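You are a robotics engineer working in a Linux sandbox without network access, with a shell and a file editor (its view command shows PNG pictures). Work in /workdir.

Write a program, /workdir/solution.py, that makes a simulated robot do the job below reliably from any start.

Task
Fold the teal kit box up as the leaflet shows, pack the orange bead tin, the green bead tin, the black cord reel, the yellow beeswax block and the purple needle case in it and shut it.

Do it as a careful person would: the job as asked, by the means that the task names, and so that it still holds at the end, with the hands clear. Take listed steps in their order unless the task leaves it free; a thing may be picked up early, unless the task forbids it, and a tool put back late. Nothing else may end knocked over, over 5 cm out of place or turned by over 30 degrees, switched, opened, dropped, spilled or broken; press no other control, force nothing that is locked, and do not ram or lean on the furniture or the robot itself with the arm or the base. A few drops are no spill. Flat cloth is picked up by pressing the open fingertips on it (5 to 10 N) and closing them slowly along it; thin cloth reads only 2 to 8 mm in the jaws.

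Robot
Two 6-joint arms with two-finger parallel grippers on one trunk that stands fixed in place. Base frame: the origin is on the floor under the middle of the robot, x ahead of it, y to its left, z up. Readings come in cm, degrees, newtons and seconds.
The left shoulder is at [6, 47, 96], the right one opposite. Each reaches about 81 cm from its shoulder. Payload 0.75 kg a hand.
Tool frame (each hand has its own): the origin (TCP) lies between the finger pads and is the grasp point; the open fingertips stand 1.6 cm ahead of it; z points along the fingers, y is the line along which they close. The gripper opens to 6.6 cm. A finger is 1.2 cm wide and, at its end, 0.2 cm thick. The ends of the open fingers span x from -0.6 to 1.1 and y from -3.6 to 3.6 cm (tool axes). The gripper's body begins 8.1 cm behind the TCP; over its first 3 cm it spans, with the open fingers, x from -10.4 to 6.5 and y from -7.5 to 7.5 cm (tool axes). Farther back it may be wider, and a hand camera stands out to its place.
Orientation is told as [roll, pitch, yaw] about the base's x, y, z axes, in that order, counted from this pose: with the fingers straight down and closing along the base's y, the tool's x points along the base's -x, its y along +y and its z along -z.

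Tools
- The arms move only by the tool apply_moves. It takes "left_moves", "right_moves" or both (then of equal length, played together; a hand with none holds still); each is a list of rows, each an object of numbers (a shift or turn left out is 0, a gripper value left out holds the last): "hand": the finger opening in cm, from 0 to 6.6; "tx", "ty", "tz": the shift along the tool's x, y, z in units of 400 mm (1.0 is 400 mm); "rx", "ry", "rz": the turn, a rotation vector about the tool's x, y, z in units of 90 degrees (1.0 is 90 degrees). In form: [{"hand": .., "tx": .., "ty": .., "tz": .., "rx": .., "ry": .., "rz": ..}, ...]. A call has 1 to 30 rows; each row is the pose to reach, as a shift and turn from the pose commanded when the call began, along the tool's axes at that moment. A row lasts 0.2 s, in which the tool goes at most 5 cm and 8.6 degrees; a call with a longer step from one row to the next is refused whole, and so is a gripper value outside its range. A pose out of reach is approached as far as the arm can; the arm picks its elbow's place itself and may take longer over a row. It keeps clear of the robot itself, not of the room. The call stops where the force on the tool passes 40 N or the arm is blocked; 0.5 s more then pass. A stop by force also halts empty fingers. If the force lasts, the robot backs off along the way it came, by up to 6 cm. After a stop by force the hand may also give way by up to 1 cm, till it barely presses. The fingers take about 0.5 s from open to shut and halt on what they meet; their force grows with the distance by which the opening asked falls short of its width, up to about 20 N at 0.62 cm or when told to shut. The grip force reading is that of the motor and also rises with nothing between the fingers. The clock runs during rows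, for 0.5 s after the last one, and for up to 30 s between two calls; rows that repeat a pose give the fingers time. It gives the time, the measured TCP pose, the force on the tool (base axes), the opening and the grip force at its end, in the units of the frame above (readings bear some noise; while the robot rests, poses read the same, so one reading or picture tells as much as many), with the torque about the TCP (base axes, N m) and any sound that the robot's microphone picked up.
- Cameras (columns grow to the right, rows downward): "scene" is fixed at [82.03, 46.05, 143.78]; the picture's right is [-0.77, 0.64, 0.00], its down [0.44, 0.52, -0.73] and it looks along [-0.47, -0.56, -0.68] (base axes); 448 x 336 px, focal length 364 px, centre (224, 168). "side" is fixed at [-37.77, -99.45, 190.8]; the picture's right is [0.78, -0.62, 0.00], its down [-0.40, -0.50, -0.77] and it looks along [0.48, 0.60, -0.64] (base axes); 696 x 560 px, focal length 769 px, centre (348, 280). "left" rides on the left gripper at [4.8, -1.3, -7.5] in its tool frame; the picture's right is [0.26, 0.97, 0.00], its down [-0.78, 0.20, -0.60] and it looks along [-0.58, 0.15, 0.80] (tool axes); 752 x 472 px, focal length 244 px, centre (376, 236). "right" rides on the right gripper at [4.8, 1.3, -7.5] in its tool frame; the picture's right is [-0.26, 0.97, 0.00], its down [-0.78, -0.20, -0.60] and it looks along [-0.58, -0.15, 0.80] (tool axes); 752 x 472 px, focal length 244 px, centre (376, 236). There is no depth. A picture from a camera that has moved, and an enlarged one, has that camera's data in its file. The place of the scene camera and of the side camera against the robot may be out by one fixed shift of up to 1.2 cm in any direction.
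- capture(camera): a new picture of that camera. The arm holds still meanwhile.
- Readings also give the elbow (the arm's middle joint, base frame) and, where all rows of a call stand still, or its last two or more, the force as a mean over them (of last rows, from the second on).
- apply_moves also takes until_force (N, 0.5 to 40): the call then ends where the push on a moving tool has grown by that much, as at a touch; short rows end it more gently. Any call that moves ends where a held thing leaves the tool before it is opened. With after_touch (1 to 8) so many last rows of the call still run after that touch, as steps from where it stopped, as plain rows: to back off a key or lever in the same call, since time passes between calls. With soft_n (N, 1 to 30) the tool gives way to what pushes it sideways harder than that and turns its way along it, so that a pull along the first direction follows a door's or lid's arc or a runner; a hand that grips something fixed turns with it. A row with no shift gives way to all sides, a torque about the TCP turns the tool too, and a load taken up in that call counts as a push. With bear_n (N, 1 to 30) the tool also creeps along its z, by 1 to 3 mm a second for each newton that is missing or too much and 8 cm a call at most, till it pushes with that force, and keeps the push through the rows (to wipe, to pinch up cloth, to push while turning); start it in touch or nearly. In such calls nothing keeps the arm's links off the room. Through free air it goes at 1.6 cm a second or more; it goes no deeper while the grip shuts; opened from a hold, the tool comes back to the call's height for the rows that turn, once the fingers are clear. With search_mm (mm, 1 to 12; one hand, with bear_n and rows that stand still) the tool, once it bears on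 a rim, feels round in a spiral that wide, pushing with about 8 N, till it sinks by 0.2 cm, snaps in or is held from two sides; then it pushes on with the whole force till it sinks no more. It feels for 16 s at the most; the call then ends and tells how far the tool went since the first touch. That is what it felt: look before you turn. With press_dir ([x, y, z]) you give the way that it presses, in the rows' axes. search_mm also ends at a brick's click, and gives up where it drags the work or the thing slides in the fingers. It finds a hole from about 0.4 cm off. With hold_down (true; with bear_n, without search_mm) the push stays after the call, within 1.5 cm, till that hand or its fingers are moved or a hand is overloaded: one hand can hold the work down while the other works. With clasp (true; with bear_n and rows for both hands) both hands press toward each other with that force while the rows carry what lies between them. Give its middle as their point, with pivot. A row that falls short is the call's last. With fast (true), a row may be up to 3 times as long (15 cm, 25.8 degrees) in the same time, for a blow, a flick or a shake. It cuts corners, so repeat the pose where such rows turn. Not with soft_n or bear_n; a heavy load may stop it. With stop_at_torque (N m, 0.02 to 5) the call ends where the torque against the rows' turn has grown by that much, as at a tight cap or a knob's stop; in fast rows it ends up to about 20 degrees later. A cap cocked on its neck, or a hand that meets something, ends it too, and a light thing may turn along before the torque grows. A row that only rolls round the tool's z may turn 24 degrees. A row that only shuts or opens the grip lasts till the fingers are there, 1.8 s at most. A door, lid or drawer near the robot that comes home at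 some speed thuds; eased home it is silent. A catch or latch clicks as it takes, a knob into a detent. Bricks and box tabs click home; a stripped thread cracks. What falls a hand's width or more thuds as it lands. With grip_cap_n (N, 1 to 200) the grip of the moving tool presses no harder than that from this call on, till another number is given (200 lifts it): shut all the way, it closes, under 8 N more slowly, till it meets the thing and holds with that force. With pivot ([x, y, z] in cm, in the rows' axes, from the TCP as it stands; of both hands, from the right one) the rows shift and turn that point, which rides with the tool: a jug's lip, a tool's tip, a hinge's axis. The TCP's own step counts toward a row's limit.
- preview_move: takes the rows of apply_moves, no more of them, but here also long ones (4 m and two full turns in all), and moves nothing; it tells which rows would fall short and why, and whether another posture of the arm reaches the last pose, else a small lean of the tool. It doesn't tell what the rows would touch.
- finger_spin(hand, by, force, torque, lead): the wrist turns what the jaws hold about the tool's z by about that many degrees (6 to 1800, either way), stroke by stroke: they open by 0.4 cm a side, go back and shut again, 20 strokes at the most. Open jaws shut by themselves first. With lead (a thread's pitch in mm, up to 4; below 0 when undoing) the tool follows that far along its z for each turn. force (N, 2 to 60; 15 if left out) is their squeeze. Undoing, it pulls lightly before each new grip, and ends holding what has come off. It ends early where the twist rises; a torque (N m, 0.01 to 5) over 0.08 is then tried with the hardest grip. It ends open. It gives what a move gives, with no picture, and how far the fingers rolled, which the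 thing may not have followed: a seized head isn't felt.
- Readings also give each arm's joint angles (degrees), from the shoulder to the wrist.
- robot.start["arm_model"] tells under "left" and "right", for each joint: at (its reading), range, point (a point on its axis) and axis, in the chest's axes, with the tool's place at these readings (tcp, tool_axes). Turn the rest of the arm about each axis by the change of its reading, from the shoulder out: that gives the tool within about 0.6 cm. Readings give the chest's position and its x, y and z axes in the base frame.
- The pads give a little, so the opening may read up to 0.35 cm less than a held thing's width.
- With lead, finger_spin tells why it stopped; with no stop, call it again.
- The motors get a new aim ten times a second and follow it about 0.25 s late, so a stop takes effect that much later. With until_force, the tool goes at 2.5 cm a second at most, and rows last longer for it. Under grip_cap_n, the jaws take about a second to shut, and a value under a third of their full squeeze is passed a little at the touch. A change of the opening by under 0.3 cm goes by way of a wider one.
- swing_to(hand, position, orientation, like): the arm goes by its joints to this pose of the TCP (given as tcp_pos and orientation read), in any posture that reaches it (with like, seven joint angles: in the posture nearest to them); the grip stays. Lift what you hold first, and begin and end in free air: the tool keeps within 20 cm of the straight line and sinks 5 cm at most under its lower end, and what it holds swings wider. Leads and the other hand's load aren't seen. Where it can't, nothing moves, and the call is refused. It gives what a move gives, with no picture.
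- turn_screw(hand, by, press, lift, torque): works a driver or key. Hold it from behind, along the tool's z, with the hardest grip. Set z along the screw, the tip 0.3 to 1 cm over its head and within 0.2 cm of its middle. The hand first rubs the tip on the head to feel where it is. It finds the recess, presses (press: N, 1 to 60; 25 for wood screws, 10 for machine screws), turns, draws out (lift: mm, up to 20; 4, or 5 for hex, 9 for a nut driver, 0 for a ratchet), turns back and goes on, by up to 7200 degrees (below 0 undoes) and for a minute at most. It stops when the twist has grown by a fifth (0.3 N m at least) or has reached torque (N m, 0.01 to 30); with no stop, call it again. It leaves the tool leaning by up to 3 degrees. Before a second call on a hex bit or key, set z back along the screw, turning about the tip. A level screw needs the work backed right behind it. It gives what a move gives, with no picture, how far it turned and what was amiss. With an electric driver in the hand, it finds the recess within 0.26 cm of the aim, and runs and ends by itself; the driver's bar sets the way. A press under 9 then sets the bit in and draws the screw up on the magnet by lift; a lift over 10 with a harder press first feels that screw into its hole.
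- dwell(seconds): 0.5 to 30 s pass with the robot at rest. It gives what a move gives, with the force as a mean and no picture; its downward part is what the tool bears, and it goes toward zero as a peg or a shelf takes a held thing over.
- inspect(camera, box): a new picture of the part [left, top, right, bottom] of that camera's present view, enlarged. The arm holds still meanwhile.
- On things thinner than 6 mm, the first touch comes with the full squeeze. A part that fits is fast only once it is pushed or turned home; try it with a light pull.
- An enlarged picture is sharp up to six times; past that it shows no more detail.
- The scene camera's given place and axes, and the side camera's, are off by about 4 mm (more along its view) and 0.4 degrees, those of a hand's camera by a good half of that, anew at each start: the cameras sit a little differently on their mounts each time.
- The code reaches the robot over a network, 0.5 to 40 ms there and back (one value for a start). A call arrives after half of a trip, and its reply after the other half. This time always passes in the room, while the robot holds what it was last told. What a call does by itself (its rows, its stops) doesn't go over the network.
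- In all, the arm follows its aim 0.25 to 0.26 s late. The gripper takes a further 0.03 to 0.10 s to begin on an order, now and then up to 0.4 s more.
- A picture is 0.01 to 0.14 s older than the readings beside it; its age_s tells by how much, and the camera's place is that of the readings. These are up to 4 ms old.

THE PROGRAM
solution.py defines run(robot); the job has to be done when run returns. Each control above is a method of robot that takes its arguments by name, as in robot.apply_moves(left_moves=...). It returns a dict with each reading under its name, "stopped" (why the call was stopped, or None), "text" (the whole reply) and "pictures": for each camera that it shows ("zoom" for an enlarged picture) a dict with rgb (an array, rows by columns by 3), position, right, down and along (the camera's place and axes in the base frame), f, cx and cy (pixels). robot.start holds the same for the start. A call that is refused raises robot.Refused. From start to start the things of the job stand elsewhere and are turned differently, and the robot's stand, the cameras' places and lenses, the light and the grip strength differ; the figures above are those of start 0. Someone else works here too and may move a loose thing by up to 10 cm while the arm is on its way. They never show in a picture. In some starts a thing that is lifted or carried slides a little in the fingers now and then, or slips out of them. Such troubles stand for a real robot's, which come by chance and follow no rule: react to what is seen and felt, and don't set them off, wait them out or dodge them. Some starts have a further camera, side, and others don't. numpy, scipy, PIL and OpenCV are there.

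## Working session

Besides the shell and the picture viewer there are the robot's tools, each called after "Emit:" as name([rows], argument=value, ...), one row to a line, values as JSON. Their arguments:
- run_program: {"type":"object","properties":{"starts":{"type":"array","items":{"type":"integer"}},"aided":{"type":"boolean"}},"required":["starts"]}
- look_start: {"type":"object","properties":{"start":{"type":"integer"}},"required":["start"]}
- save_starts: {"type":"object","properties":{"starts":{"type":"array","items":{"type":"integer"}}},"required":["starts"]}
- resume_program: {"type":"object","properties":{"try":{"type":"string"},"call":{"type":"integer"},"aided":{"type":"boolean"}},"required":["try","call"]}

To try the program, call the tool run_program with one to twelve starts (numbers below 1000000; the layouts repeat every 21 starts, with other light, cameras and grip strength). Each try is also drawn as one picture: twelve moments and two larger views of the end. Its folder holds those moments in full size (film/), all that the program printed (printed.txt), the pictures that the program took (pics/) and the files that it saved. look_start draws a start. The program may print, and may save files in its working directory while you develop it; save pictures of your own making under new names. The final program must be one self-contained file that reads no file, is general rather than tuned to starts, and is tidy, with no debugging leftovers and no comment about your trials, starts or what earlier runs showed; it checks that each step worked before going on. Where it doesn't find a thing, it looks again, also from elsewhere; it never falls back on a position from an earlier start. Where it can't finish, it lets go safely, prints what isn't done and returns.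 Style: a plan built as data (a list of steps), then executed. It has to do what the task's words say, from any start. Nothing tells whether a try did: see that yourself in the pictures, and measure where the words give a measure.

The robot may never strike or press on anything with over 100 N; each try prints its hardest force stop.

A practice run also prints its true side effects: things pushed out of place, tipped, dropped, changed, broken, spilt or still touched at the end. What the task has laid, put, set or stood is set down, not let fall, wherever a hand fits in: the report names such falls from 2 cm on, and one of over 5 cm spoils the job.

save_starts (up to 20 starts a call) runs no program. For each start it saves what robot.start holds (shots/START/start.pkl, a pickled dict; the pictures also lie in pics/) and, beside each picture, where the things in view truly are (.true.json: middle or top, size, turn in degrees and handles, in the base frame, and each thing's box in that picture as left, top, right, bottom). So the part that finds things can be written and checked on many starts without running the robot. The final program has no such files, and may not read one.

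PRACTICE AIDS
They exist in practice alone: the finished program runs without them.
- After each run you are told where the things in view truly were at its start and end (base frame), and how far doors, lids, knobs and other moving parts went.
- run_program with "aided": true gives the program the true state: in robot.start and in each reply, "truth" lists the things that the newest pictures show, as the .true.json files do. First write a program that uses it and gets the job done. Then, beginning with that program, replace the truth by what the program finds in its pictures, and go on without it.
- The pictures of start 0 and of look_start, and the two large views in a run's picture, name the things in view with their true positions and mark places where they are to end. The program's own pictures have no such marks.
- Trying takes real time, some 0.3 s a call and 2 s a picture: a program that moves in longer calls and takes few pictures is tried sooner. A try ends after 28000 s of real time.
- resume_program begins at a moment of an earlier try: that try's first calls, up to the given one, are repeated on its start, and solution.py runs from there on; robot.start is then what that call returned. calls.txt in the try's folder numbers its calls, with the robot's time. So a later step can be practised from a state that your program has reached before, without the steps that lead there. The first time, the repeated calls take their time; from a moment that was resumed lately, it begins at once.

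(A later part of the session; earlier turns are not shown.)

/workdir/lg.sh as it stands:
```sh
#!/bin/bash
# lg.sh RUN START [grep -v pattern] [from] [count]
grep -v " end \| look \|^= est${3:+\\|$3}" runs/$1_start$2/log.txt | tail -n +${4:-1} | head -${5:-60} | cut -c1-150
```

Emit:
run_program(starts=[9,0,4,2], aided=true)

```text
start 9: the program ran to its end; ended at 846 s after 595 calls; force stops 0; side effects: none; picture: runs/082_start9/film.png
truly, at the start (base frame, cm): teal kit box middle [37.9, 7.4, 74.1], turned -82.0 degrees; orange bead tin middle [39.0, -19.6, 75.0], turned 92.0 degrees; teal kit box inside top [38.1, 7.4, 74.3], turned -82.0 degrees; green bead tin middle [28.4, -14.0, 75.0], turned 93.0 degrees; black cord reel middle [47.0, -20.6, 75.1], turned -157.0 degrees; yellow beeswax block middle [52.5, -11.2, 74.9], turned -32.0 degrees; purple needle case middle [38.1, -11.8, 74.8], turned -72.0 degrees; teal kit box front wall middle [29.4, 6.2, 74.1], turned to -0.0 degrees (shut 90.0, open 0.0); teal kit box wall top middle [27.0, 5.8, 74.1], turned to -0.0 degrees (shut 90.0, open 0.0); teal kit box right side middle [39.4, -3.4, 74.1], turned to 0.0 degrees (shut 90.0, open 0.0); teal kit box inner wall middle [24.5, 5.5, 74.1], turned to 0.0 degrees (shut 90.0, open 0.0); teal kit box right front ear middle [30.7, -4.5, 74.1], turned to -0.0 degrees (shut 90.0, open 0.0); teal kit box back wall middle [46.4, 8.5, 74.1], turned to -0.0 degrees (shut 90.0, open 0.0); teal kit box left side middle [36.4, 18.1, 74.1], turned to 0.0 degrees (shut 90.0, open 0.0); teal kit box left front ear middle [27.7, 16.8, 74.1], turned to -0.0 degrees (shut 90.0, open 0.0); teal kit box right back ear middle [47.8, -2.2, 74.1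], turned to 0.0 degrees (shut 90.0, open 0.0)
truly, at the end (base frame, cm): teal kit box middle [42.6, 7.0, 74.2], turned -111.0 degrees; orange bead tin middle [39.0, -19.6, 75.0], turned 92.0 degrees; teal kit box inside top [42.8, 6.9, 74.3], turned -111.0 degrees; green bead tin middle [28.4, -14.0, 75.0], turned 93.0 degrees; black cord reel middle [47.0, -20.6, 75.1], turned -157.0 degrees; yellow beeswax block middle [56.9, -20.7, 74.9], turned -44.0 degrees; purple needle case middle [38.1, -11.8, 74.8], turned -72.0 degrees; teal kit box front wall middle [34.6, 10.1, 74.2], turned to 0.2 degrees (shut 90.0, open 0.0); teal kit box wall top middle [32.3, 11.0, 74.2], turned to -0.1 degrees (shut 90.0, open 0.0); teal kit box inner wall middle [30.0, 11.9, 74.2], turned to -0.0 degrees (shut 90.0, open 0.0); teal kit box right front ear middle [30.5, 0.1, 74.2], turned to 0.2 degrees (shut 90.0, open 0.0); teal kit box left front ear middle [38.4, 20.3, 74.2], turned to 0.9 degrees (shut 90.0, open 0.0); teal kit box right side middle [38.7, -3.1, 74.2], turned to 0.1 degrees (shut 90.0, open 0.0); teal kit box left side middle [46.5, 17.1, 74.2], turned to -0.0 degrees (shut 90.0, open 0.0); teal kit box back wall middle [50.6, 3.9, 74.2], turned to 0.0 degrees (shut 90.0, open 0.0); teal kit box right back ear middle [46.6, -6.1, 74.2], turned to 0.2 degrees (shut 90.0, open 0.0)
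truly, parts that move: teal kit box front wall turns from 90 (shut) to 0 (open) degrees: -0 at the start, -0 to 0.3 on the way, 0.2 at the end; teal kit box wall top turns from 90 (shut) to 0 (open) degrees: -0 at the start, -0.1 to -0 on the way, -0.1 at the end; teal kit box right side turns from 90 (shut) to 0 (open) degrees: 0 at the start, 0 to 0.1 on the way, 0.1 at the end; teal kit box inner wall turns from 90 (shut) to 0 (open) degrees: 0 at the start, 0 to 0 on the way, -0 at the end; teal kit box right front ear turns from 90 (shut) to 0 (open) degrees: -0 at the start, -0 to 0.3 on the way, 0.2 at the end; teal kit box back wall turns from 90 (shut) to 0 (open) degrees: -0 at the start, -0 to 0.1 on the way, 0 at the end; teal kit box left side turns from 90 (shut) to 0 (open) degrees: 0 at the start, -0.1 to 0 on the way, -0 at the end; teal kit box left front ear turns from 90 (shut) to 0 (open) degrees: -0 at the start, -0 to 1.1 on the way, 0.9 at the end
! LS-2 ! LS1 ! LS-1 ! LS-1 ! LS-2 ! LS1 ! LS1 ! LS-1 TROUBLE the left side doesn't stay as it should | calls 595 t 846 real 908 cpu 90

start 0: the program ran to its end; ended at 377 s after 218 calls; force stops 2, the hardest at 42 N; side effects: none; picture: runs/082_start0/film.png
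truly, at the start (base frame, cm): teal kit box middle [37.9, 0.2, 74.1], turned 14.0 degrees; orange bead tin middle [43.3, -22.2, 75.0], turned -88.0 degrees; teal kit box inside top [37.8, 0.3, 74.3], turned 14.0 degrees; green bead tin middle [33.0, -22.5, 75.0], turned 96.0 degrees; black cord reel middle [53.1, -14.1, 75.1], turned 121.0 degrees; yellow beeswax block middle [50.8, -20.9, 74.9], turned -136.0 degrees; purple needle case middle [59.8, -14.3, 74.8], turned 33.0 degrees; teal kit box back wall middle [35.8, 8.5, 74.1], turned to -0.0 degrees (shut 90.0, open 0.0); teal kit box lid middle [33.8, 16.3, 74.1], turned to -0.0 degrees (shut 90.0, open 0.0); teal kit box left back ear middle [25.3, 5.7, 74.1], turned to 0.0 degrees (shut 90.0, open 0.0); teal kit box left lid wing middle [24.2, 14.1, 74.1], turned to 0.0 degrees (shut 90.0, open 0.0); teal kit box right back ear middle [46.2, 11.1, 74.1], turned to 0.0 degrees (shut 90.0, open 0.0); teal kit box left side middle [27.4, -2.5, 74.1], turned to 0.0 degrees (shut 90.0, open 0.0); teal kit box right lid wing middle [43.2, 19.0, 74.1], turned to 0.0 degrees (shut 90.0, open 0.0); teal kit box right side middle [48.4, 2.8, 74.1], turned to 0.0 degrees (shut 90.0, open 0.0); teal kit box lid flap middle [31.9, 23.6, 74.1], turned to 0.0 degrees (shut 90.0, open 0.0)
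truly, at the end (base frame, cm): teal kit box middle [40.4, 22.5, 74.2], turned -133.0 degrees; orange bead tin middle [43.3, -22.2, 75.0], turned -88.0 degrees; teal kit box inside top [40.5, 22.4, 74.3], turned -133.0 degrees; green bead tin middle [33.0, -22.5, 75.0], turned 96.0 degrees; black cord reel middle [53.1, -14.1, 75.1], turned 121.0 degrees; yellow beeswax block middle [50.8, -20.9, 74.9], turned -136.0 degrees; purple needle case middle [59.8, -14.3, 74.8], turned 33.0 degrees; teal kit box right back ear middle [40.1, 9.9, 76.2], turned to -11.3 degrees (shut 90.0, open 0.0); teal kit box right side middle [34.3, 16.0, 76.3], turned to 82.8 degrees (shut 90.0, open 0.0); teal kit box right front ear middle [27.5, 21.6, 76.2], turned to -11.3 degrees (shut 90.0, open 0.0); teal kit box right lid wing middle [46.0, 3.8, 74.2], turned to 0.1 degrees (shut 90.0, open 0.0); teal kit box back wall middle [46.6, 16.7, 74.2], turned to -0.0 degrees (shut 90.0, open 0.0); teal kit box lid middle [52.5, 11.1, 74.2], turned to 0.0 degrees (shut 90.0, open 0.0); teal kit box front wall middle [34.1, 28.4, 74.2], turned to 0.2 degrees (shut 90.0, open 0.0); teal kit box wall top middle [32.3, 30.1, 74.2], turned to -0.0 degrees (shut 90.0, open 0.0); teal kit box inner wall middle [30.5, 31.8, 74.2], turned to -0.0 degrees (shut 90.0, open 0.0)
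truly, parts that move: teal kit box back wall turns from 90 (shut) to 0 (open) degrees: -0 at the start, -0 to 0.5 on the way, -0 at the end; teal kit box lid turns from 90 (shut) to 0 (open) degrees: -0 at the start, -0.3 to -0 on the way, 0 at the end; teal kit box left back ear turns from 90 (shut) to 0 (open) degrees: 0 at the start, -51.7 to 0.6 on the way, -27.7 at the end; teal kit box left lid wing turns from 90 (shut) to 0 (open) degrees: 0 at the start, 0 to 0.2 on the way, 0.2 at the end; teal kit box right back ear turns from 90 (shut) to 0 (open) degrees: 0 at the start, -30.4 to 0.5 on the way, -11.3 at the end; teal kit box left side turns from 90 (shut) to 0 (open) degrees: 0 at the start, -0.2 to 152.4 on the way, 89.4 at the end; teal kit box right lid wing turns from 90 (shut) to 0 (open) degrees: 0 at the start, 0 to 0.1 on the way, 0.1 at the end; teal kit box right side turns from 90 (shut) to 0 (open) degrees: 0 at the start, 0 to 147.3 on the way, 82.8 at the end
LS3 LS5 ! LS25 LS75 LS83 RS21 LS87 ! RS37 RS77 RS83 | calls 218 t 377 real 362 cpu 16

start 4: the program ran to its end; ended at 377 s after 223 calls; force stops 6, the hardest at 47 N; side effects: none; picture: runs/082_start4/film.png
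truly, at the start (base frame, cm): teal kit box middle [38.5, 36.5, 74.1], turned -134.0 degrees; orange bead tin middle [29.8, 1.4, 75.0], turned 157.0 degrees; teal kit box inside top [38.7, 36.4, 74.3], turned -134.0 degrees; green bead tin middle [28.3, 9.5, 75.0], turned -92.0 degrees; black cord reel middle [48.3, -4.1, 75.1], turned -46.0 degrees; yellow beeswax block middle [39.0, 2.6, 74.9], turned 6.0 degrees; purple needle case middle [55.3, -0.4, 74.8], turned -23.0 degrees; teal kit box right side middle [31.0, 28.8, 74.1], turned to 0.0 degrees (shut 90.0, open 0.0); teal kit box right back ear middle [37.1, 22.9, 74.1], turned to 0.0 degrees (shut 90.0, open 0.0); teal kit box back wall middle [44.7, 30.6, 74.1], turned to -0.0 degrees (shut 90.0, open 0.0); teal kit box right front ear middle [24.7, 34.9, 74.1], turned to -0.0 degrees (shut 90.0, open 0.0); teal kit box front wall middle [32.4, 42.5, 74.1], turned to -0.0 degrees (shut 90.0, open 0.0); teal kit box wall top middle [30.6, 44.2, 74.1], turned to -0.0 degrees (shut 90.0, open 0.0); teal kit box inner wall middle [28.8, 45.9, 74.1], turned to -0.0 degrees (shut 90.0, open 0.0); teal kit box right lid wing middle [43.8, 17.7, 74.1], turned to 0.0 degrees (shut 90.0, open 0.0); teal kit box lid middle [50.5, 24.9, 74.1], turned to -0.0 degrees (shut 90.0, open 0.0)
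truly, at the end (base frame, cm): teal kit box middle [46.5, 31.3, 74.1], turned -136.0 degrees; orange bead tin middle [29.8, 1.4, 75.0], turned 157.0 degrees; teal kit box inside top [46.7, 31.2, 74.3], turned -136.0 degrees; green bead tin middle [28.3, 9.5, 75.0], turned -92.0 degrees; black cord reel middle [48.3, -4.1, 75.1], turned -46.0 degrees; yellow beeswax block middle [39.0, 2.6, 74.9], turned 6.0 degrees; purple needle case middle [55.3, -0.4, 74.8], turned -23.0 degrees; teal kit box right side middle [40.1, 25.1, 76.3], turned to 83.0 degrees (shut 90.0, open 0.0); teal kit box right back ear middle [45.7, 18.7, 76.2], turned to -9.6 degrees (shut 90.0, open 0.0); teal kit box right front ear middle [33.7, 31.1, 76.2], turned to -9.6 degrees (shut 90.0, open 0.0); teal kit box right lid wing middle [51.2, 12.3, 74.2], turned to 0.1 degrees (shut 90.0, open 0.0); teal kit box back wall middle [52.5, 25.1, 74.2], turned to 0.1 degrees (shut 90.0, open 0.0); teal kit box front wall middle [40.6, 37.5, 74.2], turned to 0.8 degrees (shut 90.0, open 0.0); teal kit box wall top middle [38.9, 39.3, 74.2], turned to -0.1 degrees (shut 90.0, open 0.0); teal kit box lid middle [58.0, 19.3, 74.2], turned to -0.1 degrees (shut 90.0, open 0.0); teal kit box inner wall middle [37.2, 41.1, 74.2], turned to -0.0 degrees (shut 90.0, open 0.0)
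truly, parts that move: teal kit box right side turns from 90 (shut) to 0 (open) degrees: 0 at the start, -0.2 to 148.5 on the way, 83 at the end; teal kit box right back ear turns from 90 (shut) to 0 (open) degrees: 0 at the start, -27.1 to 0.6 on the way, -9.6 at the end; teal kit box back wall turns from 90 (shut) to 0 (open) degrees: -0 at the start, -0.1 to 0.3 on the way, 0.1 at the end; teal kit box right front ear turns from 90 (shut) to 0 (open) degrees: -0 at the start, -26.9 to 0.4 on the way, -9.6 at the end; teal kit box front wall turns from 90 (shut) to 0 (open) degrees: -0 at the start, -0 to 1.1 on the way, 0.8 at the end; teal kit box wall top turns from 90 (shut) to 0 (open) degrees: -0 at the start, -0.2 to -0 on the way, -0.1 at the end; teal kit box inner wall turns from 90 (shut) to 0 (open) degrees: -0 at the start, -0.1 to -0 on the way, -0 at the end; teal kit box right lid wing turns from 90 (shut) to 0 (open) degrees: 0 at the start, 0 to 0.1 on the way, 0.1 at the end
LS27 LS28 ! LS29 LS29 ! LS58 ! LS74 LS86 RS-0 RS22 ! RS23 ! RS58 ! RS74 RS82 | calls 223 t 377 real 353 cpu 17

start 2: the program ran to its end; ended at 341 s after 207 calls; force stops 5, the hardest at 41 N; side effects: none; picture: runs/082_start2/film.png
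truly, at the start (base frame, cm): teal kit box middle [54.6, 20.0, 74.1], turned -4.0 degrees; orange bead tin middle [29.2, 11.8, 75.0], turned -96.0 degrees; teal kit box inside top [54.6, 20.1, 74.3], turned -4.0 degrees; green bead tin middle [53.6, -4.0, 75.0], turned -1.0 degrees; black cord reel middle [39.8, 2.6, 75.1], turned -77.0 degrees; yellow beeswax block middle [33.5, -2.6, 74.9], turned 101.0 degrees; purple needle case middle [43.0, -4.3, 74.8], turned 33.0 degrees; teal kit box left front ear middle [43.2, 11.9, 74.1], turned to -0.0 degrees (shut 90.0, open 0.0); teal kit box inner wall middle [53.6, 6.5, 74.1], turned to 0.0 degrees (shut 90.0, open 0.0); teal kit box left side middle [43.8, 20.7, 74.1], turned to 0.0 degrees (shut 90.0, open 0.0); teal kit box wall top middle [53.8, 8.9, 74.1], turned to 0.0 degrees (shut 90.0, open 0.0); teal kit box left back ear middle [44.4, 29.2, 74.1], turned to 0.0 degrees (shut 90.0, open 0.0); teal kit box front wall middle [54.0, 11.4, 74.1], turned to -0.0 degrees (shut 90.0, open 0.0); teal kit box left lid wing middle [46.0, 37.5, 74.1], turned to 0.0 degrees (shut 90.0, open 0.0); teal kit box back wall middle [55.1, 28.5, 74.1], turned to -0.0 degrees (shut 90.0, open 0.0); teal kit box right front ear middle [64.7, 10.4, 74.1], turned to -0.0 degrees (shut 90.0, open 0.0)
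truly, at the end (base frame, cm): teal kit box middle [33.0, 23.9, 74.2], turned 16.0 degrees; orange bead tin middle [28.0, 2.7, 75.0], turned -116.0 degrees; teal kit box inside top [32.9, 24.1, 74.3], turned 16.0 degrees; green bead tin middle [53.6, -4.0, 75.0], turned -1.0 degrees; black cord reel middle [39.8, 2.6, 75.1], turned -77.0 degrees; yellow beeswax block middle [33.5, -2.6, 74.9], turned 101.0 degrees; purple needle case middle [43.0, -4.3, 74.8], turned 33.0 degrees; teal kit box left front ear middle [26.1, 13.0, 76.2], turned to -16.4 degrees (shut 90.0, open 0.0); teal kit box left side middle [24.5, 21.6, 76.3], turned to 84.8 degrees (shut 90.0, open 0.0); teal kit box front wall middle [35.3, 15.7, 74.2], turned to 0.5 degrees (shut 90.0, open 0.0); teal kit box wall top middle [36.0, 13.3, 74.2], turned to -0.1 degrees (shut 90.0, open 0.0); teal kit box inner wall middle [36.6, 10.9, 74.2], turned to -0.0 degrees (shut 90.0, open 0.0); teal kit box left back ear middle [21.4, 29.4, 76.2], turned to -20.7 degrees (shut 90.0, open 0.0); teal kit box right front ear middle [44.9, 18.5, 76.3], turned to -31.0 degrees (shut 90.0, open 0.0); teal kit box right side middle [41.3, 26.2, 76.3], turned to 91.8 degrees (shut 90.0, open 0.0); teal kit box back wall middle [30.7, 32.2, 74.2], turned to 0.0 degrees (shut 90.0, open 0.0)
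truly, parts that move: teal kit box left front ear turns from 90 (shut) to 0 (open) degrees: -0 at the start, -49.1 to 0.7 on the way, -16.4 at the end; teal kit box inner wall turns from 90 (shut) to 0 (open) degrees: 0 at the start, 0 to 0 on the way, -0 at the end; teal kit box left side turns from 90 (shut) to 0 (open) degrees: 0 at the start, -0.1 to 151.9 on the way, 84.8 at the end; teal kit box wall top turns from 90 (shut) to 0 (open) degrees: 0 at the start, -0.1 to 0 on the way, -0.1 at the end; teal kit box left back ear turns from 90 (shut) to 0 (open) degrees: 0 at the start, -49.1 to 0.5 on the way, -20.7 at the end; teal kit box front wall turns from 90 (shut) to 0 (open) degrees: -0 at the start, -0 to 0.7 on the way, 0.5 at the end; teal kit box left lid wing turns from 90 (shut) to 0 (open) degrees: 0 at the start, 0 to 0.2 on the way, 0.2 at the end; teal kit box back wall turns from 90 (shut) to 0 (open) degrees: -0 at the start, -0.2 to 0.3 on the way, 0 at the end
LS28 ! LS65 LS85 RS31 ! RS56 RS76 ! RS75 ! RS70 ! RS92 | calls 207 t 341 real 320 cpu 22
```

```bash
cd /workdir; ./lg.sh 082 9 '' 1 20; echo; ./lg.sh 082 4 'level' 1 70
```

```text
survey [37.68,7.08,-82.83]  @37.9,7.4,-82 t0 [-0.72,-0.17] [-0.32,-0.09] [-0.5,-0.65] [-0.7,-0.25] [-0.48,-0.62]
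# left side call 43 t=50
  43 route [40.0,10.0,-120.0] 2.06 34.53 1 w6.60 g0 F0 | LS0 @37.9,7.4,-82 t0
  43 aside yellow beeswax block w6.60 g0 F0 | LS0 @37.9,7.4,-82 t0
  46 measured right [51.78,-11.37,-38.91] [52.17,-11.56,147.26] [56.5,-21.22,315.0] w6.60 g0 F-0 | LS0 @37.9,7.4,-82 t0
  49 carry 2.73 w2.73 g10 F2 | LS0 @37.9,7.4,-82 t0
  50 carry 2.73 w2.73 g10 F-4 | LS0 @37.9,7.4,-82 t0
  51 carry 2.73 w2.73 g10 F-4 | LS0 @37.9,7.4,-82 t0
  65 dragged [1.52,-0.07,-0.07] [-2.29,-0.3,-0.06] w5.91 g0 F12 | LS-0 @42.4,7.6,-95 t0
  69 route [40.0,10.0,-130.0] 2.64 64.66 1 w6.60 g0 F-4 | LS-0 @43.5,7.3,-96 t0
  74 dragged [1.46,0.11,-0.07] [-1.98,0.66,-0.14] w5.94 g0 F12 | LS-0 @42.9,6.4,-102 t0
  78 route [40.0,10.0,-130.0] 2.64 64.66 1 w6.60 g0 F-4 | LS-0 @43.9,6.4,-103 t0
  83 dragged [1.56,0.23,-0.05] [-1.98,0.66,-0.44] w5.94 g0 F12 | LS-0 @42.8,6.3,-104 t0
  87 route [40.0,10.0,-130.0] 2.64 45.14 1 w6.60 g0 F-2 | LS-0 @44.1,6.3,-105 t0
  92 dragged [1.22,0.12,-0.03] [-1.79,0.57,0.36] w5.97 g0 F9 | LS-0 @42.4,6.8,-107 t0
  96 route [40.0,10.0,-130.0] 2.64 19.52 1 w6.60 g0 F-3 | LS-0 @43.2,6.7,-108 t0
  101 dragged [1.25,0.01,-0.06] [-1.89,0.47,0.27] w5.97 g0 F11 | LS-0 @42.1,7.0,-108 t0
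  105 route [40.0,10.0,-130.0] 2.64 19.52 1 w6.60 g0 F-1 | LS-0 @43.2,6.8,-109 t0
  110 dragged [1.12,-0.03,-0.03] [-1.68,0.57,0.37] w5.94 g0 F11 | LS-0 @42.0,7.1,-109 t0
  114 route [40.0,10.0,-130.0] 2.64 19.52 1 w6.60 g0 F-3 | LS-0 @42.9,6.8,-109 t0

survey [38.86,36.88,-133.91]  @38.5,36.5,-134 t0 [0.57,0.59] [-0.05,0.45] [0.35,0.0] [0.43,0.09] [0.61,0.04]
# left side call 41 t=46
  51 shut [[-2.66,0.14],[3.88,-0.1]] w6.54 g9 F22 | LS0 @38.3,36.3,-134 t0
  52 stroke 26 7.79 [[-2.6,0.15],[3.68,1.39]] w6.40 g10 F25 | LS21 @38.2,36.3,-134 t0
  55 shut [[-3.23,0.15],[3.16,-0.12]] w6.40 g10 F21 | LS5 @37.6,36.0,-134 t0
  56 stroke 72 6.42 [[-2.78,0.27],[1.61,3.21]] w5.28 g9 F29 | LS57 @37.6,36.0,-134 t0
= tru LS27 @37.2,35.9,-134 t0
# left side call 62 t=82
  67 shut [[-2.15,0.14],[3.53,0.11]] w5.68 g10 F22 | LS28 @37.2,35.8,-134 t0
  69 stroke 130 1.86 [[-1.74,0.29],[-0.86,1.11]] w1.20 g0 F27 | LS29 @37.3,35.9,-134 t0
= tru LS29 @37.0,35.9,-134 t0
# left side call 73 t=106
  78 shut [[-2.22,0.14],[3.56,0.13]] w5.78 g10 F22 | LS30 @36.9,35.9,-134 t0
  STOP stopped in row 24 (left hand): the force on the tool passed its limit at 40 N (the readings are from after the stop); the commande
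! left side: stopped in row 24 (left hand): the force on the tool passed its limit at 40 N (the readings are from after the stop); the commanded pose 
= tru FW1 LS29 @36.1,34.7,-132 t0
# left side call 82 t=124
  87 shut [[-2.0,0.17],[3.45,0.17]] w5.45 g12 F19 | LS31 @36.0,34.6,-132 t0
  89 stroke 130 1.92 [[-1.79,0.29],[-0.83,1.18]] w1.31 g0 F26 | LS29 @35.6,34.1,-131 t0
= tru LS29 @35.3,34.1,-131 t0
# left side call 93 t=148
  98 shut [[-2.05,0.16],[3.54,0.15]] w5.59 g11 F19 | LS30 @35.3,34.0,-131 t0
  STOP stopped in row 22 (left hand): the force on the tool passed its limit at 45 N (the readings are from after the stop); the commande
! left side: stopped in row 22 (left hand): the force on the tool passed its limit at 45 N (the readings are from after the stop); the commanded pose 
= tru LS58 @34.9,33.3,-131 t0
# left side call 104 t=167
  109 shut [[-3.85,0.13],[1.34,0.08]] w5.19 g1 F20 | LS69 @34.9,33.3,-131 t0
  STOP stopped in row 30 (left hand): the force on the tool passed its limit at 40 N (the readings are from after the stop); the commande
! left side: stopped in row 30 (left hand): the force on the tool passed its limit at 40 N (the readings are from after the stop); the commanded pose 
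= tru LS74 LF-1 LB-1 @33.8,31.5,-130 t0
# left side call 113 t=185
  118 shut [[-4.84,0.14],[0.37,0.11]] w5.21 g5 F22 | LS89 @33.9,31.6,-129 t0
  STOP stopped in row 30 (left hand): the held thing left the tool; the commanded pose is now the measured one
  120 stroke 152 2.78 [[-5.36,0.23],[-3.12,1.52]] w2.58 g4 F24 | LS152 @33.2,31.1,-129 t0
= tru LS86 LF-21 LB-21 @33.1,31.0,-129 t0
# right side call 124 t=208
  124 route [42.0,26.0,-130.0] 4.75 5.24 1 w6.59 g0 F-4 | RS0 @33.1,31.0,-129 t0
  144 shut [[-2.89,0.11],[3.67,-0.13]] w6.57 g0 F22 | RS1 @42.1,26.3,-130 t0
  145 stroke 26 8.28 [[-2.88,0.15],[3.52,1.36]] w6.52 g0 F27 | RS1 @42.1,26.3,-130 t0
  149 shut [[-1.83,0.24],[3.23,0.06]] w5.07 g2 F24 | RS-0 @42.2,26.7,-130 t0
  150 stroke 72 6.81 [[-1.79,0.19],[2.22,2.62]] w4.69 g0 F32 | RS0 @42.2,26.7,-130 t0
= tru LS86 LF-21 LB-21 @42.6,27.3,-131 t0
# right side call 156 t=264
  167 shut [[-3.65,0.13],[2.9,-0.15]] w6.55 g0 F22 | RS0 @43.7,28.2,-132 t0
  168 stroke 26 8.28 [[-3.6,0.13],[2.83,1.32]] w6.54 g0 F27 | RS0 @43.7,28.2,-132 t0
  171 shut [[-3.68,0.11],[2.86,-0.16]] w6.55 g10 F20 | RS0 @43.7,28.2,-132 t0
  172 stroke 72 6.82 [[-3.45,0.21],[1.42,3.22]] w5.72 g9 F30 | RS50 @43.7,28.2,-132 t0
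= tru LS85 LF-21 LB-21 RS22 @43.7,28.2,-132 t0
# right side call 178 t=299
  STOP stopped in row 3 (left hand): the force on the tool passed its limit at 40 N (the readings are from after the stop); the commanded
! right side: stopped in row 3 (left hand): the force on the tool passed its limit at 40 N (the readings are from after the stop); the commanded pose 
= tru LS85 LF-21 LB-21 RS23 @43.7,28.3,-132 t0
# right side call 188 t=311
  193 shut [[-1.93,0.11],[3.83,0.12]] w5.76 g13 F19 | RS24 @43.7,28.3,-132 t0
  STOP stopped in row 26 (left hand): the force on the tool passed its limit at 47 N (the readings are from after the stop); the commande
! right side: stopped in row 26 (left hand): the force on the tool passed its limit at 47 N (the readings are from after the stop); the commanded pose
= tru LS85 LF-21 LB-21 RS58 @44.8,29.2,-133 t0
# right side call 199 t=330
  204 shut [[-3.7,0.13],[1.49,0.12]] w5.19 g2 F19 | RS69 @44.6,29.1,-133 t0
  STOP stopped in row 30 (left hand): the force on the tool passed its limit at 40 N (the readings are from after the stop); the commande
! right side: stopped in row 30 (left hand): the force on the tool passed its limit at 40 N (the readings are from after the stop); the commanded pose
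= tru LS85 LF-21 LB-21 RS74 RF-5 RB-5 @46.1,30.3,-135 t0
# right side call 210 t=351
  215 shut [[-4.63,0.14],[0.5,0.13]] w5.13 g2 F22 | RS83 @45.8,30.2,-135 t0
  STOP stopped in row 29 (left hand): the held thing left the tool; the commanded pose is now the measured one
  217 stroke 152 2.79 [[-5.74,0.28],[-3.37,1.66]] w2.74 g6 F24 | RS148 @46.3,31.3,-136 t0
= tru LS85 LF-21 LB-21 RS83 RF-10 RB-10 @46.5,31.3,-136 t0
```

```bash
cd /workdir && ./lg.sh 082 0 '' 1 90; grep -h STOP runs/082_start*/log.txt | cut -c1-150 | sort | uniq -c
```

```text
survey [38.56,0.33,14.66]  @37.9,0.2,14 t0 [0.51,0.35] [-0.13,1.09] [0.95,-0.05] [0.8,0.0] [1.0,0.04]
# left side call 42 t=42
  42 route [42.0,16.0,30.0] 2.94 18.82 1 w6.61 g0 F-2 | LS0 @37.9,0.2,14 t0
  47 dragged [2.05,0.6,0.03] [-0.99,0.62,-2.12] w5.98 g0 F12 | LS-0 @41.4,11.6,16 t0
  60 level 0.04 [[-2.74,0.16],[3.84,-0.07]] w6.58 g0 F21 | LS0 @44.1,12.7,18 t0
  61 shut [[-2.74,0.16],[3.8,-0.05]] w6.54 g12 F20 | LS0 @44.1,12.7,18 t0
  62 stroke 26 7.79 [[-2.68,0.2],[3.12,1.39]] w5.92 g0 F27 | LS0 @44.1,12.7,18 t0
  64 level 0.04 [[-2.71,0.17],[3.89,-0.06]] w6.61 g0 F18 | LS0 @44.1,12.7,18 t0
  65 shut [[-2.7,0.17],[3.84,-0.06]] w6.54 g11 F17 | LS0 @44.1,12.7,18 t0
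  66 stroke 72 6.42 [[-2.6,0.27],[1.14,2.79]] w4.51 g0 F30 | LS0 @44.0,12.7,18 t0
= tru  @44.0,12.7,18 t0
# left side call 72 t=94
  81 level 0.06 [[-2.51,0.17],[4.07,-0.03]] w6.58 g0 F18 | LS0 @44.0,12.8,18 t0
  82 level 0.05 [[-2.52,0.17],[4.05,-0.04]] w6.58 g0 F23 | LS0 @44.0,12.8,18 t0
  83 shut [[-2.52,0.16],[4.02,-0.07]] w6.54 g11 F23 | LS-0 @44.0,12.8,18 t0
  84 stroke 26 7.76 [[-2.45,0.17],[3.35,1.15]] w5.88 g0 F27 | LS1 @43.9,12.8,18 t0
  86 level 0.07 [[-2.56,0.35],[4.02,0.17]] w6.58 g0 F18 | LS-0 @44.0,12.8,18 t0
  87 level 0.05 [[-2.57,0.37],[4.03,0.16]] w6.61 g0 F21 | LS-0 @44.0,12.8,18 t0
  88 shut [[-0.63,0.28],[3.99,0.14]] w4.62 g2 F22 | LS-0 @44.0,12.8,18 t0
  89 stroke 72 6.39 [[-0.68,0.25],[2.6,2.44]] w3.95 g0 F34 | LS1 @44.0,12.9,18 t0
= tru LS1 @44.6,13.0,18 t0
# left side call 95 t=131
  104 level 0.07 [[-2.37,0.17],[4.21,-0.01]] w6.58 g0 F20 | LS1 @44.6,13.0,18 t0
  105 level 0.03 [[-2.36,0.17],[4.15,-0.06]] w6.51 g0 F23 | LS1 @44.6,13.0,18 t0
  106 shut [[-2.37,0.17],[4.09,-0.07]] w6.47 g12 F21 | LS1 @44.6,13.0,18 t0
  107 stroke 26 7.74 [[-2.34,0.19],[3.97,1.08]] w6.37 g9 F25 | LS17 @44.6,13.0,18 t0
  109 level 0.03 [[-2.38,0.16],[4.2,-0.07]] w6.58 g0 F18 | LS2 @44.6,13.0,18 t0
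  110 shut [[-2.33,0.17],[4.1,-0.07]] w6.44 g11 F17 | LS2 @44.6,13.0,17 t0
  111 stroke 72 6.41 [[-2.17,0.25],[2.45,3.34]] w5.56 g11 F33 | LS56 @44.6,13.0,18 t0
  STOP stopped in row 2 (left hand): the force on the tool passed its limit at 42 N (the readings are from after the stop); the commanded
! left side: stopped in row 2 (left hand): the force on the tool passed its limit at 42 N (the readings are from after the stop); the commanded pose i
= tru LS25 @44.7,13.0,18 t0
# left side call 117 t=163
  122 shut [[-1.93,0.16],[3.99,0.21]] w5.92 g10 F21 | LS25 @44.6,13.1,18 t0
  124 stroke 130 1.82 [[-1.76,0.31],[-0.69,1.31]] w1.47 g0 F24 | LS130 @44.7,13.1,18 t0
= tru LS76 @44.7,13.1,18 t0
# left side call 128 t=198
  133 shut [[-4.52,0.17],[0.69,0.2]] w5.21 g2 F17 | LS82 @44.3,13.3,17 t0
  STOP stopped in row 29 (left hand): the held thing left the tool; the commanded pose is now the measured one
  135 stroke 152 2.84 [[-5.27,0.24],[-3.0,1.55]] w2.62 g2 F25 | LS146 @45.2,14.7,20 t0
= tru LS82 LF-13 LB-13 @46.0,14.5,22 t0
# right side call 141 t=221
  141 route [40.0,20.0,-130.0] 4.88 25.14 1 w6.58 g0 F-3 | RS0 @46.0,14.5,22 t0
  161 level 0.02 [[-2.56,0.19],[3.9,-0.05]] w6.47 g0 F20 | RS0 @40.3,20.5,-131 t0
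  162 shut [[-2.57,0.19],[3.9,-0.05]] w6.47 g0 F22 | RS0 @40.3,20.5,-131 t0
  163 stroke 26 8.28 [[-2.55,0.19],[3.78,1.39]] w6.44 g0 F24 | RS0 @40.3,20.5,-131 t0
  165 level 0.02 [[-3.04,0.17],[3.47,-0.07]] w6.51 g0 F20 | RS0 @40.3,21.1,-131 t0
  166 shut [[-3.04,0.17],[3.18,-0.07]] w6.23 g12 F19 | RS0 @40.3,21.1,-131 t0
  167 stroke 72 6.82 [[-2.94,0.27],[1.8,3.17]] w5.56 g9 F32 | RS49 @40.3,21.1,-131 t0
= tru LS82 LF-13 LB-13 RS21 @40.4,21.2,-131 t0
# left side call 171 t=274
  176 shut [[-4.83,0.13],[0.31,0.12]] w5.14 g13 F15 | LS93 @40.4,21.3,-131 t0
  STOP stopped in row 28 (left hand): the held thing left the tool; the commanded pose is now the measured one
  178 stroke 152 2.84 [[-5.77,0.21],[-3.36,1.54]] w2.76 g6 F25 | LS151 @39.5,20.9,-130 t0
= tru LS90 LF-28 LB-28 RS21 @39.5,20.8,-130 t0
# right side call 183 t=306
  188 shut [[-2.25,0.15],[3.52,0.13]] w5.77 g8 F20 | RS21 @39.5,20.8,-130 t0
  STOP stopped in row 30 (left hand): the force on the tool passed its limit at 40 N (the readings are from after the stop); the commande
! right side: stopped in row 30 (left hand): the force on the tool passed its limit at 40 N (the readings are from after the stop); the commanded pose
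= tru LS90 LF-28 LB-28 RS37 @40.1,21.4,-131 t0
# right side call 194 t=331
  199 shut [[-2.66,0.19],[2.9,0.16]] w5.56 g4 F21 | RS47 @40.0,21.4,-131 t0
  201 stroke 130 2.16 [[-2.67,0.31],[-1.34,1.55]] w1.82 g0 F24 | RS138 @40.0,21.4,-131 t0
= tru LS90 LF-28 LB-28 RS76 @39.9,21.5,-132 t0
# right side call 205 t=354
  210 shut [[-4.85,0.15],[0.15,0.14]] w5.00 g5 F20 | RS89 @39.8,21.4,-132 t0
  STOP stopped in row 30 (left hand): the held thing left the tool; the commanded pose is now the measured one
  212 stroke 152 2.84 [[-5.76,0.26],[-3.32,1.62]] w2.80 g4 F25 | RS147 @40.1,22.6,-133 t0
= tru LS89 LF-28 LB-28 RS83 RF-11 RB-11 @40.4,22.5,-133 t0
      1   STOP stopped in row 2 (left hand): the force on the tool passed its limit at 42 N (the readings are from after the stop); the commanded
      1   STOP stopped in row 22 (left hand): the force on the tool passed its limit at 45 N (the readings are from after the stop); the commande
      1   STOP stopped in row 24 (left hand): the force on the tool passed its limit at 40 N (the readings are from after the stop); the commande
      2   STOP stopped in row 25 (left hand): the force on the tool passed its limit at 40 N (the readings are from after the stop); the commande
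      1   STOP stopped in row 26 (left hand): the force on the tool passed its limit at 47 N (the readings are from after the stop); the commande
      1   STOP stopped in row 28 (left hand): the held thing left the tool; the commanded pose is now the measured one
      1   STOP stopped in row 29 (left hand): the force on the tool passed its limit at 41 N (the readings are from after the stop); the commande
      2   STOP stopped in row 29 (left hand): the held thing left the tool; the commanded pose is now the measured one
      2   STOP stopped in row 3 (left hand): the force on the tool passed its limit at 40 N (the readings are from after the stop); the commanded
      1   STOP stopped in row 3 (left hand): the held thing left the tool; the commanded pose is now the measured one
      3   STOP stopped in row 30 (left hand): the force on the tool passed its limit at 40 N (the readings are from after the stop); the commande
      4   STOP stopped in row 30 (left hand): the held thing left the tool; the commanded pose is now the measured one
      1   STOP stopped in row 9 (left hand): the force on the tool passed its limit at 40 N (the readings are from after the stop); the commanded
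```

```bash
cd /workdir && grep -n "Fold('" dev/d_tasks_pinch.bak; awk '/^# wall top/{f=1} f' runs/081_start9/log.txt | grep -v " end \| look \|^= est\|level" | cut -c1-140 | head -70
```

```text
420:        ('crease the wall top', [Fold('wall top', ['wall top', 'inner wall'], (0, -10.7), (0, -1), 4.8, 142, 68, [68, 7])]),
421:        ('raise the front wall', [Fold('front wall', ['front wall'], (0, -6.4), (0, -1), 4.42, 93, 42, [50], 1.3, 20)]),
424:         + [Fold('flap', ['flap'], (0, 22.55), (0, 1), 3.6, 110, 48, [55])]),
# wall top call 264 t=462
  264 route [36.0,14.0,140.0] 3.25 14.83 1 w6.60 g0 F1 | FW0 WT-0 IW-0 @40.9,16.8,-118 t0
  286 shut [[-1.9,0.23],[4.27,0.0]] w6.18 g10 F19 | FW-0 WT1 IW-0 @36.0,13.4,141 t0
  287 tilt [[-1.85,0.26],[3.98,1.8]] w6.03 g10 F26 | FW-0 WT12 IW12 @36.0,13.4,141 t0
  290 shut [[-1.66,0.23],[4.49,-0.02]] w6.15 g10 F20 | FW-0 WT1 IW-0 @36.0,13.6,141 t0
  291 tilt [[-0.0,0.36],[3.25,3.39]] w4.44 g10 F31 | FW-0 WT35 IW13 @36.0,13.6,141 t0
= tru WT10 LS80 LF77 LB87 RS77 RF73 RB86 @36.2,13.8,141 t0
# wall top call 297 t=529
  308 shut [[-2.05,0.21],[4.0,-0.02]] w6.06 g9 F21 | FW-0 WT11 IW-1 @35.7,13.5,141 t0
  309 tilt [[-0.77,0.38],[2.54,3.52]] w4.56 g8 F30 | FW-0 WT49 IW12 @35.7,13.5,141 t0
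= tru WT22 LS80 LF77 LB87 RS77 RF73 RB86 @35.8,13.6,141 t0
# wall top call 313 t=561
  316 scoop [[0.01,1.8],[3.68,0.32]] w3.96 g0 F-4 | FW-0 WT22 IW-1 @35.8,13.6,141 t0
  317 grip [[1.79,1.56],[2.84,1.12]] w1.14 g31 F10 | FW-0 WT22 IW9 @35.5,13.1,140 t0
  318 turned [[-2.08,2.59],[-1.95,2.71]] w0.18 g33 F9 | FW-0 WT101 IW32 @35.5,13.4,142 t0
  319 opened [[-3.83,0.39],[-1.24,2.8]] w3.54 g0 F12 | FW-0 WT92 IW25 @35.1,13.0,142 t0
  321 pressed [[-3.53,0.36],[-1.68,2.07]] w2.52 g0 F25 | FW0 WT103 IW25 @35.1,13.1,142 t0
= tru WT54 IW14 LS80 LF77 LB87 RS77 RF73 RB86 @35.0,13.0,142 t0
# front wall call 325 t=583
  335 shut [[-2.75,0.21],[2.43,-0.02]] w5.19 g9 F17 | FW0 WT76 IW16 @33.7,11.3,143 t0
  336 tilt [[-2.73,0.22],[2.09,1.45]] w4.98 g9 F24 | FW19 WT83 IW15 @33.6,11.3,143 t0
  339 shut [[-2.62,0.21],[2.87,-0.04]] w5.49 g2 F20 | FW5 WT58 IW15 @33.7,11.4,143 t0
  340 tilt [[-1.83,0.38],[1.2,3.16]] w4.11 g10 F31 | FW52 WT77 IW14 @33.7,11.4,143 t0
= tru FW25 WT54 IW15 LS78 LF77 LB87 RS75 RF73 RB86 @33.7,11.4,143 t0
# front wall call 344 t=617
  344 aside green bead tin w6.60 g0 F-4 | FW25 WT54 IW15 @33.7,11.4,143 t0
  347 measured right [27.65,-14.1,13.73] [27.9,-13.55,90.0] [29.0,-21.12,45.0] w6.60 g0 F3 | FW25 WT54 IW15 @33.7,11.4,143 t0
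  351 carry 3.57 w3.57 g9 F1 | FW25 WT54 IW15 @33.7,11.4,143 t0
  352 carry 3.57 w3.57 g10 F-5 | FW25 WT54 IW15 @33.7,11.4,143 t0
  353 carry 3.57 w3.57 g10 F-5 | FW25 WT54 IW15 @33.7,11.4,143 t0
  367 scoop [[-1.97,2.11],[2.92,0.14]] w5.28 g0 F-4 | FW25 WT54 IW15 @33.6,11.3,143 t0
  368 grip [[1.02,1.46],[1.99,1.05]] w1.05 g30 F8 | FW30 WT47 IW12 @33.1,10.4,142 t0
  369 turned [[-0.85,2.84],[-0.12,3.1]] w0.78 g20 F17 | FW81 WT35 IW9 @33.0,10.3,143 t0
= tru FW45 WT45 IW10 LS75 LF77 LB87 RS73 RF73 RB86 @31.4,8.2,143 t0
# inner wall call 378 t=683
  381 grip [[2.46,6.15],[2.64,6.18]] w0.18 g33 F2 | FW45 WT45 IW11 @31.4,8.2,143 t0
  382 turned [[-0.22,5.54],[-0.11,5.69]] w0.18 g33 F4 | FW54 WT71 IW17 @31.1,7.8,144 t0
  383 outer [[-4.47,3.96],[-2.15,4.94]] w2.52 g1 F6 | FW71 WT80 IW19 @31.0,7.8,144 t0
  384 outer [[-3.31,5.76],[-2.53,5.31]] w0.90 g0 F8 | FW64 WT80 IW20 @30.6,7.2,144 t0
  385 inner [[-2.96,5.09],[-2.03,5.16]] w0.93 g0 F3 | FW58 WT86 IW22 @30.3,7.4,144 t0
  386 inner [[-3.71,4.78],[1.59,5.16]] w5.31 g1 F1 | FW62 WT87 IW24 @30.3,7.1,144 t0
  387 inner [[-4.99,3.89],[0.29,3.95]] w5.28 g0 F8 | FW77 WT86 IW27 @30.2,7.0,144 t0
  388 inner [[-5.42,3.41],[-0.85,3.1]] w4.59 g0 F19 | FW81 WT67 IW53 @30.2,6.8,144 t0
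  389 inner [[-5.29,2.27],[-1.61,2.0]] w3.69 g6 F16 | FW91 WT42 IW89 @30.3,6.9,144 t0
  STOP stopped in row 2 (left hand): the held thing left the tool; the commanded pose is now the measured one
  390 inner [[-4.25,0.87],[-1.58,0.69]] w2.67 g2 F-0 | FW88 WT66 IW88 @29.8,7.2,143 t1
  391 inner [[-3.5,1.04],[-1.62,0.88]] w1.89 g0 F-4 | FW89 WT72 IW100 @30.2,6.7,143 t0
  392 inner [[-3.07,2.62],[-1.79,2.48]] w1.29 g14 F-5 | FW89 WT72 IW100 @30.8,6.4,143 t2
  393 squeeze [[-2.75,2.65],[-1.91,2.56]] w0.84 g33 F-4 | FW90 WT72 IW108 @30.5,6.3,143 t5
  394 square [[-2.45,1.27],[-1.64,1.27]] w0.81 g33 F1 | FW90 WT76 IW105 @30.3,6.9,143 t0
= tru FW90 WT77 IW102 LS88 LF90 LB87 RS88 RF90 RB85 @30.3,6.9,143 t0
```

```bash
cd /workdir && cat dev/smoke.py | head -70; nproc
```

```text
"""smoke.py ck.pkl... : kinematic mock, every task succeeds"""
import sys,glob,pickle,zlib,time,traceback
exec(''.join(open(f).read() for f in sorted(glob.glob('/workdir/src/*.py'))))
START=pickle.load(open('/workdir/shots/0/start.pkl','rb'))
class Mock:
    class Refused(Exception): pass
    def __init__(s):
        s.start=START; s.rep={k:v for k,v in START.items() if k!='pictures'}; s.rep['stopped']=None; s.n=0; s.t=0; s.held=0.2
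        s.pose={h:(np.array(START[h+'_tcp_pos']),Rotation.from_euler('xyz',START[h+'_orientation'],degrees=True).as_matrix()@FINGERS_DOWN) for h in SHOULDER}
    def out(s):
        s.n+=1
        for h,(p,R) in s.pose.items(): s.rep[h+'_tcp_pos']=p.tolist(); s.rep[h+'_orientation']=Rotation.from_matrix(R@FINGERS_DOWN).as_euler('xyz',degrees=True).tolist()
        return dict(s.rep)
    def swing_to(s,hand,position,orientation,like):
        s.pose[hand]=np.array(position),Rotation.from_euler('xyz',orientation,degrees=True).as_matrix()@FINGERS_DOWN; s.t+=2; return s.out()
    def dwell(s,seconds): s.t+=seconds; return s.out()
    def apply_moves(s,**k):
        for h in SHOULDER:
            rows=k.get(h+'_moves')
            if rows:
                assert len(rows)<=30; p,R=s.pose[h]; s.t+=.5+.2*len(rows)
                for r in rows:
                    assert np.isfinite(list(r.values())).all()
                    s.pose[h]=p+R@[r['tx'],r['ty'],r['tz']]*40,R@turn(np.array([r['rx'],r['ry'],r['rz']])*90)
                    if 'hand' in r: s.rep[h+'_gripper_width']=r['hand'] or s.held
                    room=J.room.leeway(h,*s.pose[h])[0]
                    if room<WORST.get(J.cur.name,(9,))[0]: WORST[J.cur.name]=(round(float(room),1),h)
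        return s.out()
def look(s,expected=None,arm=None):
    s.box=s.box.folded({**(expected or {})}); s.robot.t+=4
    lo=Lookouts(s.left,s.room,s.box,[s.box.origin],(30,37),(0,17,32)); s.visit(lo,-lo.effort-lo.sights[:,2]); s.left.move(s.left.way.opened(WIDE))
Job.look=look; Job.shoot=lambda s,a,p=None:None; Job.spot=lambda s,t,v:True
measure_thing=lambda thing,view,near,bare:(setattr(J.robot,'held',thing.width),J.things[thing].copy())[1]
def note(s,*v):
    if v[0] in('route','aside'): OUT.append(' '.join(str(np.round(x,1)) if not isinstance(x,str) else x for x in v))
Job.note=note
_att=Job.attempt
def att(s,tasks):
    s.cur=tasks[0]; s.robot.held=.9 if isinstance(s.cur,RollOver) else .2; _att(s,tasks); OUT.append(tasks[0].name)
Job.attempt=att
for f in sys.argv[1:]:
    c=pickle.load(open(f,'rb')); WORST={}; OUT=[]; J=job=Job(Mock()); plan=make_plan(); t0=time.time()
    job.box=Box(c['box']); job.things={t:c['things'][t.name] for t in THINGS}; job.rightmost=c['rightmost']
    m=np.unpackbits(np.frombuffer(zlib.decompress(c['clutter']),np.uint8))[:MAP_SHAPE[0]*MAP_SHAPE[1]].reshape(MAP_SHAPE)>0
    job.room.to_clutter=ndimage.distance_transform_edt(~m)*MAP_CELL; job.room.far_edge=np.tile(c['edge'].astype(float),(MAP_SHAPE[0],1)); job.room.table=c['table'].astype(float)
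    del plan[:len(plan)-c['step']]
    try:
        while plan: job.carry_out(plan[0][1],[t for _,ts in plan[1:] for t in ts]); plan.pop(0)
    except Exception: OUT.append(traceback.format_exc()[-600:])
    print(f,np.round(c['box'][:3]),'|'.join(OUT),{k:v for k,v in WORST.items() if v[0]<0},'calls',job.robot.n,'t %.0f cpu %.0f'%(job.robot.t,time.time()-t0),'\n')
2
```

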